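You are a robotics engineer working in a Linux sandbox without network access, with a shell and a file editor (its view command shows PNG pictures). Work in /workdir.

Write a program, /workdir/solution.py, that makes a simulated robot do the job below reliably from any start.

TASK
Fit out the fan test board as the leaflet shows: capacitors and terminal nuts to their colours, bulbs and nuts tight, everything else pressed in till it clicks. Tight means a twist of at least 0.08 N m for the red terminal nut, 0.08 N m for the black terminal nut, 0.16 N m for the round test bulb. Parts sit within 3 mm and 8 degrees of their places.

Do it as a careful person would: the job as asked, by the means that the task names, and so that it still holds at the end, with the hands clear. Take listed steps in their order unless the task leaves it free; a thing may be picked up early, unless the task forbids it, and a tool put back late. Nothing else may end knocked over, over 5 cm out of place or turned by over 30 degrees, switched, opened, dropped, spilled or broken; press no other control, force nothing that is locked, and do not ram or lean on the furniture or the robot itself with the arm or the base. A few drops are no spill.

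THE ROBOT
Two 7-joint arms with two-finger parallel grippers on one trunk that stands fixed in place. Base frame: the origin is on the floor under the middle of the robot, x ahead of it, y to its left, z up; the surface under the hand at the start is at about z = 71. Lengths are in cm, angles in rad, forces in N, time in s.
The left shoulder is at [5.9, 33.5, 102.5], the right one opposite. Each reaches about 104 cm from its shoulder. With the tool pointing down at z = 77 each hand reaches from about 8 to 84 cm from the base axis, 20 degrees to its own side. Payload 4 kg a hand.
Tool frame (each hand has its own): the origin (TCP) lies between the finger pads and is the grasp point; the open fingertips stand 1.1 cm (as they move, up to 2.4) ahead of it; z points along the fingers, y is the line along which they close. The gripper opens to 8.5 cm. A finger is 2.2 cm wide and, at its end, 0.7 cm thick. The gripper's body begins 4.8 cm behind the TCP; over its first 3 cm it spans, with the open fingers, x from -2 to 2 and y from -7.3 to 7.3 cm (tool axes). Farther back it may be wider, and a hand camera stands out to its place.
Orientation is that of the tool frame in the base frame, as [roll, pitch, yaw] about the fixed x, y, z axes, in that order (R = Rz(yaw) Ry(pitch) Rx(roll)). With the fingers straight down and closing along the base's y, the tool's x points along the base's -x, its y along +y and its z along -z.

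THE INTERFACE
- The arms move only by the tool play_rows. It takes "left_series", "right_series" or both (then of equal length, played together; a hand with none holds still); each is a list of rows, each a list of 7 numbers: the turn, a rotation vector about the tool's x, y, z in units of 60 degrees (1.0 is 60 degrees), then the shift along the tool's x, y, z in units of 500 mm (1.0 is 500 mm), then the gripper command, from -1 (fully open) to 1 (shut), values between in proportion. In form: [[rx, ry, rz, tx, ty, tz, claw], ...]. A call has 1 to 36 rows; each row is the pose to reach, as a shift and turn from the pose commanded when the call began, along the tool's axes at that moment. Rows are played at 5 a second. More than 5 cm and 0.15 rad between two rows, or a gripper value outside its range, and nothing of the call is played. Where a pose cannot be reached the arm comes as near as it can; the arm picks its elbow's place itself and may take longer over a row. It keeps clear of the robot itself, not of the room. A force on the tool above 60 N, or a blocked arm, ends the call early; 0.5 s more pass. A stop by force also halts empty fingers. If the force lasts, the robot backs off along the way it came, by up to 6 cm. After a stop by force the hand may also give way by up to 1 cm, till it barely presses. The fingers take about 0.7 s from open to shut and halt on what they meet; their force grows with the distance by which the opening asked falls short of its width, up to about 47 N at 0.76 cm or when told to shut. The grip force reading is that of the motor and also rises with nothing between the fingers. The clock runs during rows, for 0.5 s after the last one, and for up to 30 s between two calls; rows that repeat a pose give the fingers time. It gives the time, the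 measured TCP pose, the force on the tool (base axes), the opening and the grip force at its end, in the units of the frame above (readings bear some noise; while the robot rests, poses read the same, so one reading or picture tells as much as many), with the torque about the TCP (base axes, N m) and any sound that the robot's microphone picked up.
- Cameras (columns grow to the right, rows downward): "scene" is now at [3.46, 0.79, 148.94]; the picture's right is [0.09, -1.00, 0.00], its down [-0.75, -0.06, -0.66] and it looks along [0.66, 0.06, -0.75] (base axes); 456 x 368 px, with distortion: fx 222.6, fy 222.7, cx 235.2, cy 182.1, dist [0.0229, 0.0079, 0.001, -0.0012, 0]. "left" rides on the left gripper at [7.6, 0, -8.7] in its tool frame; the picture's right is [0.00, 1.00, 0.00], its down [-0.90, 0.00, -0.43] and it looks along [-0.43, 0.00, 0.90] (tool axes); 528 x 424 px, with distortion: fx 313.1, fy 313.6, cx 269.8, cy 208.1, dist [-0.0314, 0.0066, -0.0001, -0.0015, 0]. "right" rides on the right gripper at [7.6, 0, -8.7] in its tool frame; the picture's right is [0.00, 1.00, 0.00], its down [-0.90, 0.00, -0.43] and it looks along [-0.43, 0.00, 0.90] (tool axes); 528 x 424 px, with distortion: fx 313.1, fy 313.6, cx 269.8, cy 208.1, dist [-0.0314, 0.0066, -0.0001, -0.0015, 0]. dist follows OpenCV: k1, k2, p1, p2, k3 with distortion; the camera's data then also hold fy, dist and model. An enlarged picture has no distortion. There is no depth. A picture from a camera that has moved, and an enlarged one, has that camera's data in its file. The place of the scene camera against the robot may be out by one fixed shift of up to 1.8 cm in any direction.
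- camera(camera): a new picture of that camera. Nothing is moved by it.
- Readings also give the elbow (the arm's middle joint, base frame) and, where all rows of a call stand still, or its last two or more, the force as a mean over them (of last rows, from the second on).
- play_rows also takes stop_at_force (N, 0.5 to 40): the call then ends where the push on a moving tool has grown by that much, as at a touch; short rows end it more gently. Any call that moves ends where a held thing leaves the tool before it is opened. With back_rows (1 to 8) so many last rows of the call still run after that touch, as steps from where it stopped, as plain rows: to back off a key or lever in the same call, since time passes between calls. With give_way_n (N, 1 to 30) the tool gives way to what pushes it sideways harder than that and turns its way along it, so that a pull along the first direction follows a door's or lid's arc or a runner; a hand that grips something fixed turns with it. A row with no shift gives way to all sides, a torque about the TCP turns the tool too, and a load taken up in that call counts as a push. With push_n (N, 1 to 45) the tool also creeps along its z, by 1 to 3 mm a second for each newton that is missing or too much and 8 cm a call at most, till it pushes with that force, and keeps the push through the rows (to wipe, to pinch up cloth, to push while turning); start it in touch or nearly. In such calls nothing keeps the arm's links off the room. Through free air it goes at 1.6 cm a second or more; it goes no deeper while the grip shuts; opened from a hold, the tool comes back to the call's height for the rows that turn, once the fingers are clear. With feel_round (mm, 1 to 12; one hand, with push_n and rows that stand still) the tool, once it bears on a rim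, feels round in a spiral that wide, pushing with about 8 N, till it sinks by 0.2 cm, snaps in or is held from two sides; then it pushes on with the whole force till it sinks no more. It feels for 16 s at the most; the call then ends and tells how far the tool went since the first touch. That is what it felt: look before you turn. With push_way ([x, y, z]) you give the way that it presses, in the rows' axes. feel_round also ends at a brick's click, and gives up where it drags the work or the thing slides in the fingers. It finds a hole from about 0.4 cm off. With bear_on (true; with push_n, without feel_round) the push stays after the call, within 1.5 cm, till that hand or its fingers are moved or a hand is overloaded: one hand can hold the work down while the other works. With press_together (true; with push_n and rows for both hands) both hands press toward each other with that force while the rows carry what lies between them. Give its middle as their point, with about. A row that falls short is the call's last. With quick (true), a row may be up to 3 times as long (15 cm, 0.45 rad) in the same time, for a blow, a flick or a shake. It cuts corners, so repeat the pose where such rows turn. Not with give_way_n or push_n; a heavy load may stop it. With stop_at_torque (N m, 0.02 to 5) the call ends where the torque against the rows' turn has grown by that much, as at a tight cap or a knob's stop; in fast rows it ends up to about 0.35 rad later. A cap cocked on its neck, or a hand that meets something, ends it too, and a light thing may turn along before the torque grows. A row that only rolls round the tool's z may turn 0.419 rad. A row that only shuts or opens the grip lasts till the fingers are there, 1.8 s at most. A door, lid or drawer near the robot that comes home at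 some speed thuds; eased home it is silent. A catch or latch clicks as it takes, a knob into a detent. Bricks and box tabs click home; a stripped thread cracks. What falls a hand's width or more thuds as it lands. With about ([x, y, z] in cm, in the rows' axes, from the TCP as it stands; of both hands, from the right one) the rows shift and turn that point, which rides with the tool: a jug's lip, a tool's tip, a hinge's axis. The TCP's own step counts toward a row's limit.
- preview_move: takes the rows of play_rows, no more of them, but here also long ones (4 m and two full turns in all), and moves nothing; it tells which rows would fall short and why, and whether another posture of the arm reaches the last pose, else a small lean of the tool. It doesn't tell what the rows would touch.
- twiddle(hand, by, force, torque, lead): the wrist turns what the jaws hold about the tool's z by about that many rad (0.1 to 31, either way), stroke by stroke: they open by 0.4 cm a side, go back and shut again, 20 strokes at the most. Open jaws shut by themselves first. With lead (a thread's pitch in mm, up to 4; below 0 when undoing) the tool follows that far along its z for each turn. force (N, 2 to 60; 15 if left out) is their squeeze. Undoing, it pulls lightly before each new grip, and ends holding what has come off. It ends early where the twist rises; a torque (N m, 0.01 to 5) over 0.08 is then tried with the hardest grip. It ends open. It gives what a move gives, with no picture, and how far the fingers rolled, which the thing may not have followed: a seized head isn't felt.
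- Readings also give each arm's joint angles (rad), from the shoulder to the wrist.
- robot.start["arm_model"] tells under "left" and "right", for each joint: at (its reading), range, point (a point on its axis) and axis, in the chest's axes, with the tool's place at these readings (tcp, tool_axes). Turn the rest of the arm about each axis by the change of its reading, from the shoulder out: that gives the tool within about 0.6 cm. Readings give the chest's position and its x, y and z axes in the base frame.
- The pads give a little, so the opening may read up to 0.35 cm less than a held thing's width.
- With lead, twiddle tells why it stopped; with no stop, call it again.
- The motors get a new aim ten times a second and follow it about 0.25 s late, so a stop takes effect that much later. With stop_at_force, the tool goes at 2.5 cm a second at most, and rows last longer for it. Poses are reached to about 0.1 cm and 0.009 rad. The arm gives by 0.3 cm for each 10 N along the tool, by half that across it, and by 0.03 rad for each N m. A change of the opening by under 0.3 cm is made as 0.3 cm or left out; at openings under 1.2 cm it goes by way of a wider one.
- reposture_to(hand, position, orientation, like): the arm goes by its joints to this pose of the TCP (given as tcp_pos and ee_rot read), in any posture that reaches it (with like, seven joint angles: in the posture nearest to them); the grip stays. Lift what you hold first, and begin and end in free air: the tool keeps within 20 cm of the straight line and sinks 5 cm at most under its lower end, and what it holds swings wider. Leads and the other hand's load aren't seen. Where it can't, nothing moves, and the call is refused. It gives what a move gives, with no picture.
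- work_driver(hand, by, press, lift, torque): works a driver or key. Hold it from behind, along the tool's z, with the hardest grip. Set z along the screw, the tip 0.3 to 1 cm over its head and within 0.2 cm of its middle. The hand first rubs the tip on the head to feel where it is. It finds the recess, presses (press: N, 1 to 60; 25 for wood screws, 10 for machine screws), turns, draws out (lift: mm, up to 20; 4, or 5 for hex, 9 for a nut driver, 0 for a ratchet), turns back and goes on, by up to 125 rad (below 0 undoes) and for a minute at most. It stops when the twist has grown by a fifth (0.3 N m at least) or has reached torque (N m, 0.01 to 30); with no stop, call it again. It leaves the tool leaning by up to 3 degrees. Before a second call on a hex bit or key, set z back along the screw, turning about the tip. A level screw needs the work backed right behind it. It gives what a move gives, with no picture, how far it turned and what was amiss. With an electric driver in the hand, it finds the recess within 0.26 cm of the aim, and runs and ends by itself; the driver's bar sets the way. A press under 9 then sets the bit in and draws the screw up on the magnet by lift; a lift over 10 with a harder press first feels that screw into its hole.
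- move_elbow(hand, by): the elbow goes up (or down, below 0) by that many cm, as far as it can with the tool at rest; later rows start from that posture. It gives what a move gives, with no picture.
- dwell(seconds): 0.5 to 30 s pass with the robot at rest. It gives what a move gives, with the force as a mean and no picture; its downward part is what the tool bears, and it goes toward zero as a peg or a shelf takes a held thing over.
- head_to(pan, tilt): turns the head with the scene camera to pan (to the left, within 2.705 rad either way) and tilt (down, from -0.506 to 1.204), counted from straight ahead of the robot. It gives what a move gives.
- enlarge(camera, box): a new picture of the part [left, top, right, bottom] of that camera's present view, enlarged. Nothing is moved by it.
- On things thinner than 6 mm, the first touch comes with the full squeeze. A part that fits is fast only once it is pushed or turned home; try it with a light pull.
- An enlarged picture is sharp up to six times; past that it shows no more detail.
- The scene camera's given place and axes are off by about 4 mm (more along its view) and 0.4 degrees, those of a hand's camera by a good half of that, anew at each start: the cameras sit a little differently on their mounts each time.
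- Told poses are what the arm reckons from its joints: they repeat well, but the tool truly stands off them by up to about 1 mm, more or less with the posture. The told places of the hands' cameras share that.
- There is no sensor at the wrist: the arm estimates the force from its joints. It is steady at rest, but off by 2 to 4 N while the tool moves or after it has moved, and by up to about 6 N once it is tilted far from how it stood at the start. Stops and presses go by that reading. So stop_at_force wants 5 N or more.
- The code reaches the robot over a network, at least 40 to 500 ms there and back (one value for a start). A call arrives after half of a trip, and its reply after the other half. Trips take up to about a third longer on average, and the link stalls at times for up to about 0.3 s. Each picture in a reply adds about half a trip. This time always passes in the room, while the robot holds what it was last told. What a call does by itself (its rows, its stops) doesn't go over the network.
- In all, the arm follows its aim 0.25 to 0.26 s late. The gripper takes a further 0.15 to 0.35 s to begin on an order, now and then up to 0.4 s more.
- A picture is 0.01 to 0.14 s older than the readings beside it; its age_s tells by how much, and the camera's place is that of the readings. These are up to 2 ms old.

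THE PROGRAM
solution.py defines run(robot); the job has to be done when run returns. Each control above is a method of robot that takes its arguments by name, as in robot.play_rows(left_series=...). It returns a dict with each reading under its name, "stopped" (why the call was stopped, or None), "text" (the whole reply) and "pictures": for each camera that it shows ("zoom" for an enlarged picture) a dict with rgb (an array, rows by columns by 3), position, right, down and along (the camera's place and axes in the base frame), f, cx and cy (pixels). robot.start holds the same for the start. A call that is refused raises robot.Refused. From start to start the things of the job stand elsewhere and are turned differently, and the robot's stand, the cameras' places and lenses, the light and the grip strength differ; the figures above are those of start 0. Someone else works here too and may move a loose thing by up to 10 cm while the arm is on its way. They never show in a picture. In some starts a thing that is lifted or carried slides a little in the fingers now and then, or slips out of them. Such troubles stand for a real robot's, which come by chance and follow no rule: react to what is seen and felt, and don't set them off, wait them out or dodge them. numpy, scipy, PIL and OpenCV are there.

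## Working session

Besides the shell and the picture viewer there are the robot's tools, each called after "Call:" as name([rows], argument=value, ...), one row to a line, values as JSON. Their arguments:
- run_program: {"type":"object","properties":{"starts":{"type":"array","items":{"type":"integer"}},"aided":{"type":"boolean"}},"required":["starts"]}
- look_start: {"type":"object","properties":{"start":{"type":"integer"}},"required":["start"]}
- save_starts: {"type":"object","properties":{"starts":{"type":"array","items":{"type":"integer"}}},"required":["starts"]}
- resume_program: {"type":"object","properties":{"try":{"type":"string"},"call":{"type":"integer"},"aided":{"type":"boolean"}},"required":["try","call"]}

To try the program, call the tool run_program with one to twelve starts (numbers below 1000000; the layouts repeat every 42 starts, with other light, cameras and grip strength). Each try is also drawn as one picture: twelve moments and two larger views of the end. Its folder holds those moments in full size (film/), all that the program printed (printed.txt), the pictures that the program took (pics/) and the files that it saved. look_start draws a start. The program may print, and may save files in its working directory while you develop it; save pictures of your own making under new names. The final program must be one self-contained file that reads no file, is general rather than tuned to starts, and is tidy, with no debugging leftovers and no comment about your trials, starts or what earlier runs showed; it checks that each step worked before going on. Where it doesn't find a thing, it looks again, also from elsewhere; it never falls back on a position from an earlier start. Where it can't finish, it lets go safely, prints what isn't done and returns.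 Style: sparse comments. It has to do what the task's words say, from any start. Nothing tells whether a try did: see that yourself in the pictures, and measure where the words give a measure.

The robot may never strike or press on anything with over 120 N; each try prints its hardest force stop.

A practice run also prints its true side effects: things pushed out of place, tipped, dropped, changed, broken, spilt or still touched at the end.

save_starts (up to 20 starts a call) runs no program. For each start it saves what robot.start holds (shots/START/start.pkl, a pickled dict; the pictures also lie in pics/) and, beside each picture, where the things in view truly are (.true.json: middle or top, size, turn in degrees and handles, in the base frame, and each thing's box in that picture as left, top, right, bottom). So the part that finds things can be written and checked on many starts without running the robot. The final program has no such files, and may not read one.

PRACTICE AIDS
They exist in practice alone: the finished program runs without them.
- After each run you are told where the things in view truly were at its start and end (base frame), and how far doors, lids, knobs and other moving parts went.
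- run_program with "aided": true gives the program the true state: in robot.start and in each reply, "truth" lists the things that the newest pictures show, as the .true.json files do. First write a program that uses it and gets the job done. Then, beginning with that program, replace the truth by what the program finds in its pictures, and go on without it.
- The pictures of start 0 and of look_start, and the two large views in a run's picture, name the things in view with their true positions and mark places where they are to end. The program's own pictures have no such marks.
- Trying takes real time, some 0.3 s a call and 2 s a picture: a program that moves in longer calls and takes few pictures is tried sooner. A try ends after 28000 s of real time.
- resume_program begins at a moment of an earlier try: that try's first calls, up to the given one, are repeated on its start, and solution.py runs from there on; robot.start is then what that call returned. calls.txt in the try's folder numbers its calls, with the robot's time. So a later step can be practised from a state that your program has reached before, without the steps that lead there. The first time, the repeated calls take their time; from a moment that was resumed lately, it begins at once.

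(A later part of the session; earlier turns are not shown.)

View /workdir/tmp/a.png

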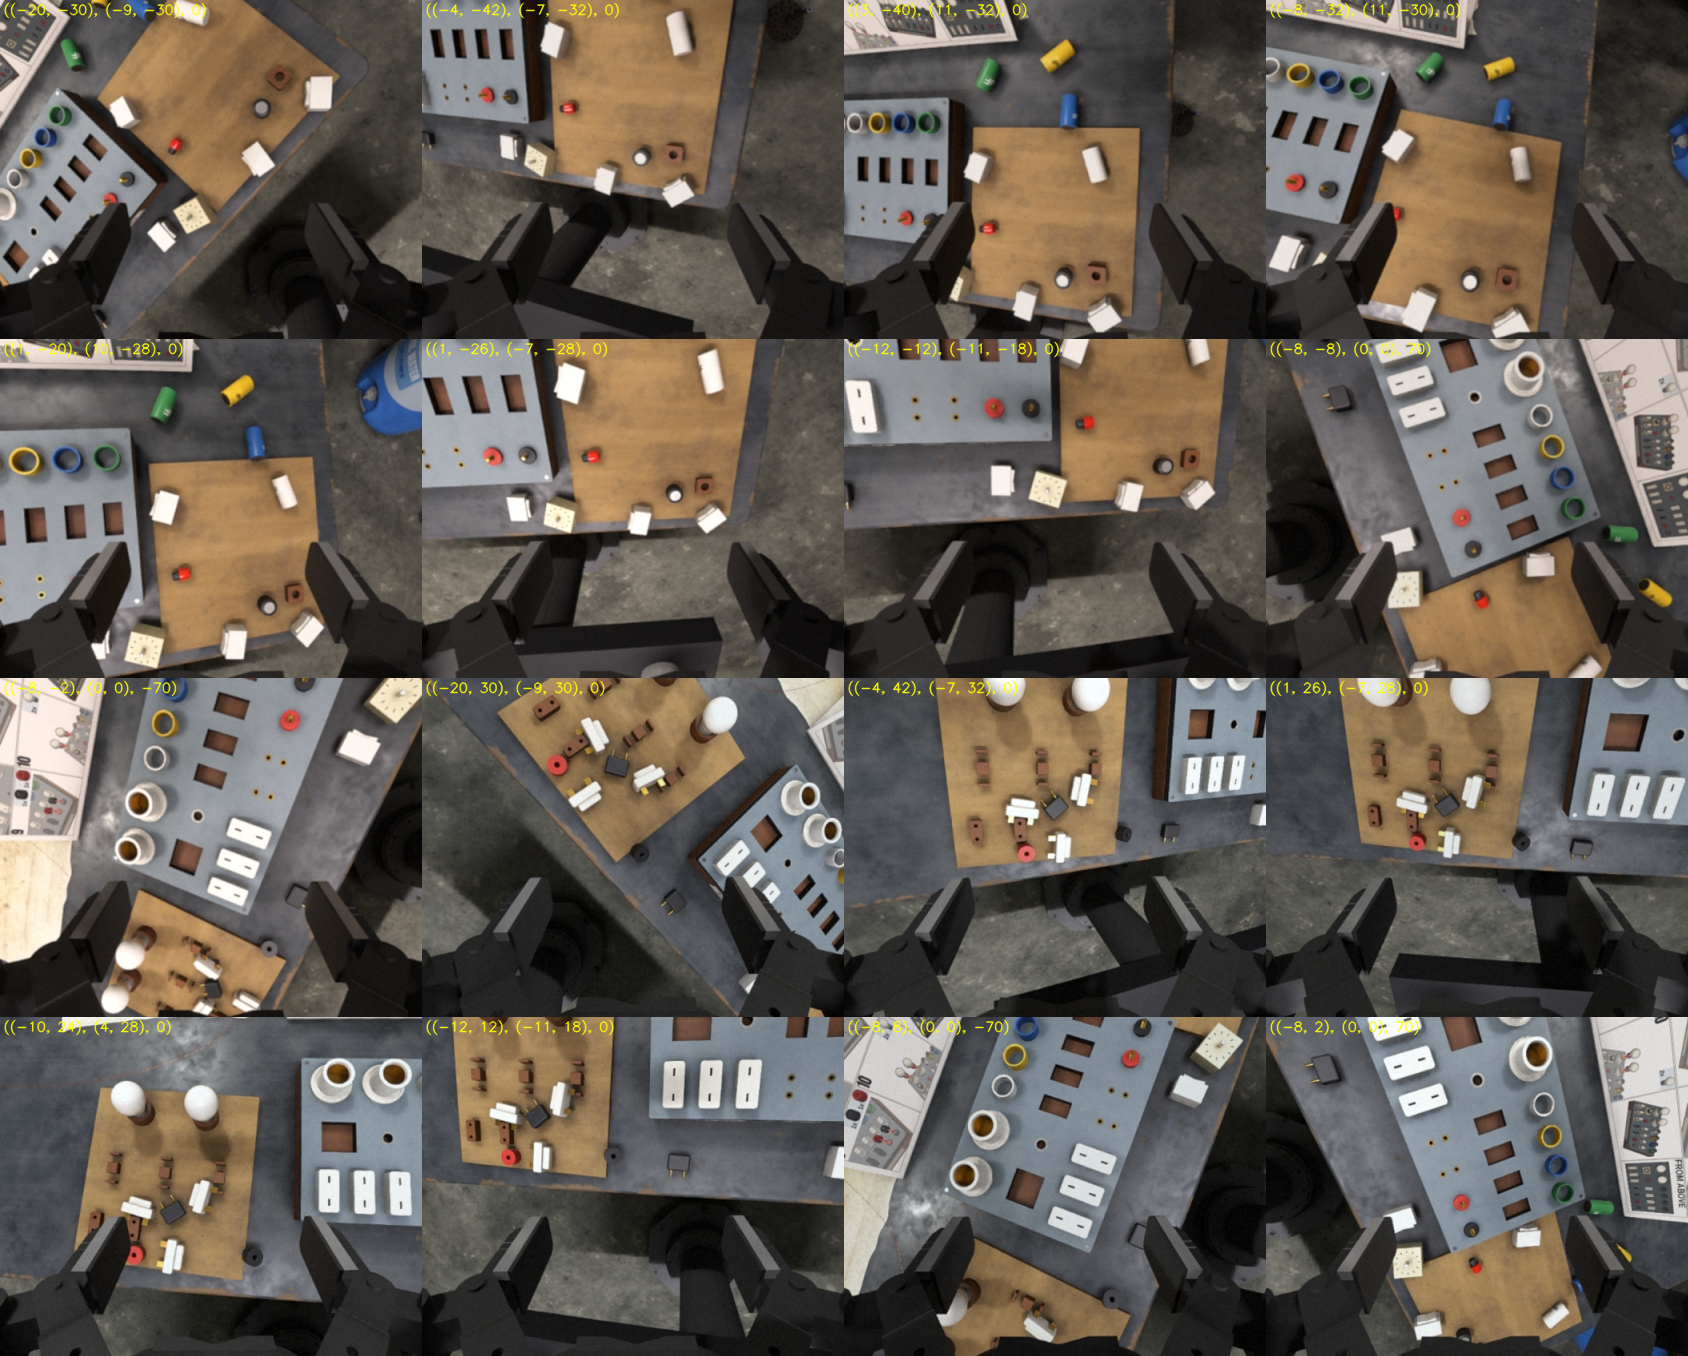

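```bash
cd /workdir; ls; ls dev tmp data runs; cat dev/a_geom.py
```

```text
__pycache__
data
dev
pics
runs
shots
solution.py
start0
tmp
data:
s0.pkl
s1.pkl
s10.pkl
s11.pkl
s12.pkl
s13.pkl
s14.pkl
s15.pkl
s16.pkl
s17.pkl
s18.pkl
s19.pkl
s2.pkl
s3.pkl
s4.pkl
s5.pkl
s6.pkl
s7.pkl
s8.pkl
s9.pkl

dev:
a_geom.py
d_arm.py
ds.py
measure.py
mini.py
mk.sh
mont.py
ortho.py
zm.py

runs:
002_start1
003_start0
004_start0
005_start0
006_start0
007_start0
008_start0
009_start0
010_start0
011_start0
011_start42
012_start0
012_start42
013_start0
013_start1
013_start2
013_start3
013_start4
013_start5
013_start6
013_start7
013_start8
013_start9
014_start10
014_start11
014_start12
014_start13
014_start14
014_start15
014_start16
014_start17
014_start18
014_start19

tmp:
a.png
b.png
exp.py
hand.py
mb.py
mp.py
surv.py
"""Fits out the fan test board: finds the parts with the hand cameras, turns them upright and seats them."""
import itertools

import cv2
import numpy as np
from scipy.spatial import ConvexHull
from scipy.spatial.transform import Rotation

DEG = np.pi / 180
EX, EY, EZ = np.eye(3)


# ---------------------------------------------------------------- poses

def unit(v):
    v = np.asarray(v, float)
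    return v / (np.linalg.norm(v, axis=-1, keepdims=True) + 1e-12)


def turn(v):
    return Rotation.from_rotvec(v).as_matrix()


def rotvec(R):
    return Rotation.from_matrix(R).as_rotvec()


def angle(a, b):
    return float(np.arccos(np.clip(unit(a) @ unit(b), -1, 1)))


def swing(a, b):
    """The shortest rotation that takes direction a to direction b."""
    return turn(unit(np.cross(a, b)) * angle(a, b))


def pose(R=None, p=(0, 0, 0)):
    R = np.eye(3) if R is None else np.asarray(R)
    p = np.asarray(p, float)
    T = np.zeros(np.broadcast_shapes(R.shape[:-2], p.shape[:-1]) + (4, 4))
    T[..., :3, :3], T[..., :3, 3], T[..., 3, 3] = R, p, 1
    return T


def shift(x=0.0, y=0.0, z=0.0):
    return pose(None, (x, y, z))


def moved(T, d):
    return pose(T[:3, :3], T[:3, 3] + d)


def inv(T):
    Rt = np.swapaxes(T[..., :3, :3], -1, -2)
    return pose(Rt, -(Rt @ T[..., :3, 3:])[..., 0])


def apply(T, P):
    return P @ np.swapaxes(T[..., :3, :3], -1, -2) + (T[:3, 3] if T.ndim == 2 else T[..., None, :3, 3])


def frame(z, y):
    z = unit(z)
    y = unit(y - z * (z @ y))
    return np.stack([np.cross(y, z), y, z], 1)


def gap(A, B):
    return float(np.linalg.norm(A[:3, 3] - B[:3, 3])), float(np.linalg.norm(rotvec(A[:3, :3].T @ B[:3, :3])))


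def between(A, B, t):
    return pose(A[:3, :3] @ turn(rotvec(A[:3, :3].T @ B[:3, :3]) * t), A[:3, 3] + (B[:3, 3] - A[:3, 3]) * t)


def spaced(length, step, least=1):
    n = max(least, int(round(length / step + 0.013)))
    return (np.arange(n) + 0.5) / n


# ---------------------------------------------------------------- shapes

class Shape:
    """A rigid thing made of convex pieces, with the edges and the coloured skin that a camera sees of it."""

    def __init__(self, step=0.22):
        self.step = step
        self.hulls, self.corners, self.edge_rows, self.limb_rows, self.skin_rows = [], [], [], [], []
        self.globe = None

    def _hull(self, V):
        planes = ConvexHull(V).equations
        self.hulls.append(planes[np.unique(planes.round(4), axis=0, return_index=True)[1]])
        self.corners.append(np.asarray(V))

    def _edges(self, P, T, n1, n2, colour, radius=0.0, flat=False):
        rows = np.zeros((len(P), 15))
        for k, v in enumerate((P, T, n1, n2)):
            rows[:, 3 * k:3 * k + 3] = v
        rows[:, 12:] = radius, flat, COLOURS.index(colour)
        self.edge_rows.append(rows)

    def _skin(self, P, n, colour):
        rows = np.zeros((len(P), 7))
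        rows[:, :3], rows[:, 3:6], rows[:, 6] = P, n, COLOURS.index(colour)
        self.skin_rows.append(rows)

    def line(self, a, b, n1, n2, colour, radius=0.0, flat=False):
        a, b = np.asarray(a, float), np.asarray(b, float)
        t = spaced(np.linalg.norm(b - a), self.step)[:, None]
        self._edges(a + (b - a) * t, unit(b - a), n1, n2, colour, radius, flat)

    def block(self, size, centre, colour, radius=0.0, R=np.eye(3), edges=True):
        half, centre = np.array(size) / 2, np.asarray(centre, float)
        signs = np.array(list(itertools.product((-1, 1), repeat=3)))
        bevels = np.eye(3) if radius else [0]
        self._hull(centre + np.concatenate([signs * (half - radius + radius * b) for b in bevels]) @ R.T)
        if not edges:
            return self
        core = R * (half - radius)
        for i, j, k in ((0, 1, 2), (1, 2, 0), (2, 0, 1)):
            for a, b in itertools.product((-1, 1), repeat=2):
                mid = centre + a * core[:, j] + b * core[:, k]
                self.line(mid - core[:, i], mid + core[:, i], a * R[:, j], b * R[:, k], colour, radius)
            u, v = (2 * spaced(size[m], 2.2 * self.step) - 1 for m in (j, k))
            grid = np.array([s * core[:, j] + t * core[:, k] for s in u for t in v])
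            for a in (-1, 1):
                self._skin(centre + a * half[i] * R[:, i] + grid, a * R[:, i], colour)
        return self

    def _round(self, r, step):
        phi = 2 * np.pi * spaced(2 * np.pi * r, step, 8)
        return np.stack([np.cos(phi), np.sin(phi), 0 * phi], 1)

    def lathe(self, profile, colour, at=(0, 0), hull=True, bare=()):
        """A solid of revolution; the profile lists (radius, height) from the bottom up."""
        at = np.array([*at, 0.0])
        pts = np.array([(0, profile[0][1]), *profile, (0, profile[-1][1])], float)
        d = np.diff(pts, axis=0)
        normals = unit(np.stack([d[:, 1], -d[:, 0]], 1))
        if hull:
            self._hull(np.concatenate([at + self._round(1, 0.39) * r + z * EZ for r, z in profile]))
        for k, (nr, nz) in enumerate(normals):
            length = np.linalg.norm(d[k])
            if k and pts[k, 0] > 0.1 and normals[k - 1] @ normals[k] < 0.9:
                e = self._round(pts[k, 0], self.step)
                self._edges(at + e * pts[k, 0] + pts[k, 1] * EZ, np.cross(EZ, e),
                            e * normals[k - 1, 0] + EZ * normals[k - 1, 1], e * nr + EZ * nz, colour)
            if length < 0.05:
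                continue
            if nr > 0.05:
                for r, z in pts[k] + d[k] * spaced(length, self.step)[:, None]:
                    self.limb_rows += [[*at[:2], r, z, nr, nz, side, COLOURS.index(colour)] for side in (-1, 1)]
            if k not in bare and length > 0.25:
                for r, z in pts[k] + d[k] * spaced(length, 2.2 * self.step)[:, None]:
                    e = self._round(r, 2.2 * self.step)
                    self._skin(at + e * r + z * EZ, e * nr + EZ * nz, colour)
        return self

    def ball(self, r, z, colour):
        k = np.arange(160) + 0.5
        up, phi = 1 - k / 80, k * np.pi * (3 - 5 ** 0.5)
        n = np.stack([np.sqrt(1 - up ** 2) * np.cos(phi), np.sqrt(1 - up ** 2) * np.sin(phi), up], 1)
        self._hull(n * r + z * EZ)
        self._skin(n * r + z * EZ, n, colour)
        self.globe = (r, z * EZ, COLOURS.index(colour))
        return self

    def disc(self, r, z, colour, at=(0, 0), up=1, skin=True):
        """A round mark or the mouth of a hole on a level face."""
        e, at = self._round(r, self.step), np.array([*at, z])
        self._edges(at + e * r, np.cross(EZ, e), up * EZ, up * EZ, colour, flat=True)
        if skin:
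            self._skin(at + self._round(r / 2, self.step) * r / 2, up * EZ, colour)
        return self

    def window(self, size, centre, colour, corner=0.0):
        """A rectangular mark or the mouth of a slot on a level face."""
        half = np.array([*size, 0.0]) / 2
        for i, a in itertools.product((0, 1), (-1, 1)):
            mid, along = centre + a * half * np.eye(3)[i], (half - corner) * np.eye(3)[1 - i]
            self.line(mid - along, mid + along, EZ, EZ, colour, flat=True)
        return self

    def finish(self):
        def outside(P):
            return ~np.any([(P @ h[:, :3].T + h[:, 3]).max(1) < -0.01 for h in self.hulls], 0)

        def stack(rows, n):
            return np.vstack([np.zeros((0, n))] + [np.atleast_2d(r) for r in rows])

        e, s = stack(self.edge_rows, 15), stack(self.skin_rows, 7)
        self.edges = e[outside(e[:, :3] + unit(e[:, 6:9] + e[:, 9:12]) * (e[:, 12:13] + 0.05))]
        self.skin = s[outside(s[:, :3] + s[:, 3:6] * 0.05)]
        self.limbs = stack(self.limb_rows, 8)
        self.points = np.concatenate(self.corners)
        self.low, self.high = self.points.min(0), self.points.max(0)
        self.middle = (self.low + self.high) / 2
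        self.reach = np.linalg.norm(self.points - self.middle, axis=1).max()
        return self

    def hides(self, P, eye, margin=0.03):
        """Which points lie behind or inside the shape, seen from eye; a negative margin grows the shape."""
        hidden, ray = np.zeros(len(P), bool), eye - P
        for h in self.hulls:
            d, v = P @ h[:, :3].T + h[:, 3] + margin, ray @ h[:, :3].T
            t = -d / np.where(np.abs(v) < 1e-9, 1e-9, v)
            hidden |= np.where(v < 0, t, 0).max(1).clip(0) < np.where(v >= 0, t, 1).min(1).clip(None, 1)
        return hidden

    def distance(self, P):
        return np.min([(P @ h[:, :3].T + h[:, 3]).max(-1) for h in self.hulls], 0)

    def contour(self, eye, every=1):
        """Per eye: edge points, their outward normals across the view, their role and their colour.

        The role is 0 for unseen, 1 for a crease, 2 for a mark and 3 for the outline."""
        eye = eye[..., None, :]
        e, m = self.edges[::every], self.limbs[(np.arange(len(self.limbs)) // 2) % every == 0]
        ray = unit(eye - e[:, :3])
        s1, s2 = (ray * e[:, 6:9]).sum(-1), (ray * e[:, 9:12]).sum(-1)
        rim = (s1 > 0) != (s2 > 0)
        role = np.where(rim, 3, np.where(np.minimum(s1, s2) > 0.12, 1 + e[:, 13], 0))
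        out = unit(np.where(rim, np.abs(s2), 1)[..., None] * e[:, 6:9]
                   + np.where(rim, np.abs(s1), 1)[..., None] * e[:, 9:12])
        across = np.cross(e[:, 3:6], ray)
        role = np.where((across ** 2).sum(-1) > 0.08, role, 0)
        across = unit(across) * np.where((across * out).sum(-1) < 0, -1, 1)[..., None]
        d = eye[..., :2] - m[:, :2]
        rho = np.linalg.norm(d, axis=-1) + 1e-9
        c = (m[:, 2] - m[:, 5] / m[:, 4] * (eye[..., 2] - m[:, 3])) / rho
        phi = np.arctan2(d[..., 1], d[..., 0]) + m[:, 6] * np.arccos(c.clip(-1, 1))
        cos, sin = np.cos(phi), np.sin(phi)
        limb = np.stack([m[:, 0] + m[:, 2] * cos, m[:, 1] + m[:, 2] * sin, m[:, 3] + 0 * cos], -1)
        normal = np.stack([m[:, 4] * cos, m[:, 4] * sin, m[:, 5] + 0 * cos], -1)
        found = [(e[:, :3] + out * e[:, 12:13], across, role, e[:, 14]),
                 (limb, normal, np.where(np.abs(c) < 0.995, 3, 0), m[:, 7])]
        if self.globe:
            r, centre, colour = self.globe
            ray, ring = unit(eye - centre), self._round(r, self.step * every)
            side = unit(np.cross(ray, [0.013, 0.007, 1]))
            s = r / np.linalg.norm(eye - centre, axis=-1, keepdims=True)
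            normal = (ring[:, :1] * side + ring[:, 1:2] * np.cross(ray, side)) * np.sqrt(1 - s * s) + ray * s
            limb = centre + r * normal
            found.append((limb, normal, np.where(normal[..., 2] > -0.75, 3, 0), np.full(len(ring), colour)))
        P, M, role, colour = zip(*found)
        return (np.concatenate(P, -2), np.concatenate(M, -2),
                np.concatenate(role, -1).astype(int), np.concatenate(colour).astype(int))


COLOURS = ["any", "white", "cream", "black", "red", "yellow", "blue", "green", "brass", "steel", "brown", "plate"]
```

```bash
cd /workdir; cat dev/d_arm.py; cat tmp/surv.py; cat dev/ds.py; cat dev/mk.sh; cat dev/mont.py
```

```text
# ---------------------------------------------------------------- arms

class Slipped(Exception):
    """The held part has left the fingers."""


class Setback(Exception):
    """A step did not work; the part is to be tried afresh."""


def about(axis, a):
    return turn(np.multiply.outer(np.asarray(a, float), axis))


def zyz(R):
    return (np.arctan2(R[..., 1, 2], R[..., 0, 2]), np.arccos(R[..., 2, 2].clip(-1, 1)),
            np.arctan2(R[..., 2, 1], -R[..., 2, 0]))


class Linkage:
    """Closed-form kinematics of one arm, taken as ball, hinge and ball."""

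    SWIVELS = np.radians([0, 12, 24, 36, 48, 60, 72])

    def __init__(self, model, chest):
        points, axes = np.array(model["point"]), np.array(model["axis"])
        self.shoulder = np.array([*points[0, :2], points[1, 2]]) + chest
        self.side = np.sign(self.shoulder[1])
        self.upper, self.fore = np.linalg.norm(points[3] - points[1]), np.linalg.norm(points[5] - points[3])
        self.hand = np.linalg.norm(model["tcp"] - points[5])
        self.limits = np.array(model["range"])[:, 1]
        R, self.signs = np.eye(3), []
        for k, (axis, q) in enumerate(zip(axes, model["at"])):
            self.signs.append(np.sign((R.T @ axis)[1 if k % 2 else 2]))
            R = turn(unit(axis) * q) @ R
        self.signs = np.array(self.signs)
        self.mount = R.T @ np.array(model["tool_axes"]).T

    def forward(self, q):
        """The tool's pose, the elbow and the wrist."""
        R, frames = np.eye(3), []
        for k in range(7):
            R = R @ about(EY if k % 2 else EZ, q[..., k] * self.signs[k])
            frames.append(R)
        elbow = self.shoulder + frames[2][..., 2] * self.upper
        wrist = elbow + frames[4][..., 2] * self.fore
        return pose(R @ self.mount, wrist + R[..., 2] * self.hand), elbow, wrist

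    def solve(self, T):
        """For each tool pose, the easiest joint angles and their strain; 1 or more is out of reach."""
        T = np.asarray(T).reshape(-1, 1, 4, 4)
        line = T[..., :3, 3] - T[..., :3, 2] * self.hand - self.shoulder
        length = np.linalg.norm(line, axis=-1, keepdims=True)
        span, line = length.clip(20, self.upper + self.fore - 0.01), line / length
        up = unit(EZ - line * line[..., 2:])
        out = np.cos(self.SWIVELS)[:, None] * up + np.sin(self.SWIVELS)[:, None] * self.side * np.cross(up, line)
        cos = (self.upper ** 2 + span ** 2 - self.fore ** 2) / (2 * self.upper * span)
        u = line * cos + out * np.sqrt(1 - cos ** 2)
        f, n = unit(line * span - u * self.upper), np.cross(out, line)
        U, F = (np.stack([np.cross(n, a), n, a], -1) for a in (u, f))
        q = np.stack([*zyz(U), np.arccos((u * f).sum(-1).clip(-1, 1)),
                      *zyz(np.swapaxes(F, -1, -2) @ T[..., :3, :3] @ self.mount.T)], -1) * self.signs
        room = self.limits - np.abs(q)
        strain = np.max([(length[..., 0] - self.upper - self.fore + 5.5) / 4 + 0 * room[..., 0],
                         (0.45 - room[..., 5]) / 0.35, (0.6 - np.abs(q[..., 5])) / 0.35, (0.4 - room[..., 3]) / 0.3,
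                         (0.65 - room[..., 6]) / 0.45, (0.65 - room[..., 4]) / 0.4, (0.5 - room[..., 1]) / 0.4,
                         (0.35 - np.abs(q[..., 1])) / 0.25], 0).clip(0)
        best = (strain + 0.5 * (self.SWIVELS - 0.5) ** 2).argmin(1)
        rows = np.arange(len(q))
        return q[rows, best], strain[rows, best]

import pickle,sys,os,time
FLIP=np.diag([1.,-1,-1])
class Arm:
    def __init__(s,robot,side,state):
        s.robot,s.side,s.state=robot,side,state
        s.link=Linkage(robot.start['arm_model'][side],np.array(robot.start['chest position']))
        p=robot.start['pictures'][side]
        s.mount=inv(s.T)@pose(turn(rotvec(np.stack([p['right'],p['down'],p['along']],1))),p['position'])
        s.claw=-1.
    @property
    def T(s): return pose(Rotation.from_euler('xyz',s.state[s.side+'_ee_rot']).as_matrix(),s.state[s.side+'_tcp_pos'])
    @property
    def q(s): return np.array(s.state[s.side+'_joint angles'])
    def play(s,poses):
        for i in range(0,len(poses),36):
            st=inv(s.T)@np.array(poses[i:i+36])
            rows=np.c_[rotvec(st[:,:3,:3])/(np.pi/3),st[:,:3,3]/50,np.full(len(st),s.claw)]
            r=s.robot.play_rows(**{s.side+'_series':rows.tolist()}); s.state.update(r)
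            ex={k:v for k,v in r.items() if 'reach' in k}
            if r['stopped'] or ex: print(s.side,r['stopped'],ex); break
    def travel(s,goal):
        A=s.T; tilt=rotvec(swing(A[:3,2],goal[:3,2])); tw=rotvec(A[:3,:3].T@turn(-tilt)@goal[:3,:3])[2]
        best=None
        for twist in (tw,tw-np.sign(tw)*2*np.pi):
            n=int(max(1,np.ceil(np.hypot(np.linalg.norm(tilt),twist)/0.135),np.ceil(gap(A,goal)[0]/4.5)))
            t=np.arange(n+1)/n
            P=pose(turn(t[:,None]*tilt)@A[:3,:3]@about(EZ,t*twist),A[:3,3]+t[:,None]*(goal[:3,3]-A[:3,3]))
            q7=np.unwrap(np.r_[s.q[6],s.link.solve(P)[0][:,6]])
            if best is None or abs(q7[-1])<best[0]: best=abs(q7[-1]),P[1:]
        s.play(best[1])
    def viewpoint(s,eye,target,prefer):
        R=swing(EZ,unit(target-eye))@about(EZ,np.arange(36)*10*DEG)@swing([0,-0.25,1],EZ)
        tools=pose(R,eye)@inv(s.mount); st=s.link.solve(tools)[1]
        k=(st*2+np.arccos((tools[:,:3,0]@prefer[:,0]).clip(-1,1))+10*(st>0.9)).argmin()
        return tools[k],st[k]
def run(robot):
    sys.stdout=open('log.txt','w',buffering=1); print(os.cpu_count(),os.uname(),os.getcwd(),time.time())
    state=dict(robot.start); L,R=Arm(robot,'left',state),Arm(robot,'right',state)
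    B=np.array([t for t in robot.start['truth'] if 'board' in t['name']][0]['centre']); B[2]=71
    data={'start':robot.start,'views':[],'truth':[]}
    def keep(arm,tag,zoom=True):
        r=robot.camera(camera=arm.side); data['truth'].append(r['truth'])
        pics=[r['pictures'][arm.side]]
        if zoom: pics+=[robot.enlarge(camera=arm.side,box=b)['pictures']['zoom'] for b in([0,0,290,240],[238,0,528,240])]
        data['views'].append(dict(side=arm.side,tag=tag,T=arm.T,q=arm.q,pics=pics,t=state['time']))
    def go(arm,e,t,roll=0,h=37):
        T,st=arm.viewpoint(B+[*e,h],B+[*t,0],about(EZ,roll*DEG)@FLIP); arm.travel(T)
        print(arm.side,e,t,'strain',st.round(2),'gap',np.round(gap(arm.T,T),3),arm.q,arm.link.solve(T)[0][0].round(2),state['time'])
        keep(arm,(e,t,roll))
    L.travel(pose(FLIP,[38,46,100]))
    for e,t,roll in [((-20,-30),(-9,-30),0),((-4,-42),(-7,-32),0),((3,-40),(11,-32),0),((-8,-32),(11,-30),0),((1,-20),(10,-28),0),((1,-26),(-7,-28),0),((-12,-12),(-11,-18),0),((-8,-8),(0,0),70),((-8,-2),(0,0),-70)]: go(R,e,t,roll)
    R.travel(pose(FLIP,[38,-46,100]))
    data['scene']=robot.enlarge(camera='scene',box=[130,70,360,255])['pictures']['zoom']
    R.travel(pose(turn([0,-1.1,0])@FLIP,[45,-64,112])); robot.head_to(pan=1.15,tilt=0.85); robot.camera(camera='scene'); robot.camera(camera='right')
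    for e,t,roll in [((-20,30),(-9,30),0),((-4,42),(-7,32),0),((1,26),(-7,28),0),((-10,24),(4,28),0),((-12,12),(-11,18),0),((-8,8),(0,0),-70),((-8,2),(0,0),70)]: go(L,e,t,roll)
    pickle.dump(data,open('survey.pkl','wb')); print(time.time())
import pickle,numpy as np
def load(k):
    d=pickle.load(open(f'/workdir/data/s{k}.pkl','rb')); th=[]
    for tl in [d['start']['truth']]+d['truth']:
        for t in tl:
            if not any(c['name']==t['name'] and np.linalg.norm(np.array(c['centre'])-t['centre'])<1 for c in th): th.append(t)
    d['things']=th; d['B']=np.array(d['start']['truth'][0]['centre']); return d
#!/bin/bash
# usage: mk.sh file... -> solution.py
cd /workdir; cat "$@" > solution.py; python3 -m py_compile solution.py && wc -l solution.py
import sys, cv2, numpy as np
def mont(ims, cols, out='/workdir/tmp/a.png', scale=1.0, labels=None):
    ims=[cv2.resize(i,None,fx=scale,fy=scale,interpolation=cv2.INTER_CUBIC if scale>1 else cv2.INTER_AREA) if scale!=1 else i.copy() for i in ims]
    H=max(i.shape[0] for i in ims); W=max(i.shape[1] for i in ims)
    rows=-(-len(ims)//cols)
    g=np.zeros((rows*H,cols*W,3),'u1')
    for k,i in enumerate(ims):
        y,x=k//cols*H,k%cols*W
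        g[y:y+i.shape[0],x:x+i.shape[1]]=i
        if labels: cv2.putText(g,str(labels[k]),(x+3,y+14),0,0.45,(0,255,255),1,cv2.LINE_AA)
    cv2.imwrite(out,g)
if __name__=='__main__':
    cols=int(sys.argv[1]); sc=float(sys.argv[2]); fs=sys.argv[3:]
    mont([cv2.imread(f) for f in fs],cols,scale=sc,labels=[f.split('/')[-1][:-4] for f in fs])
```

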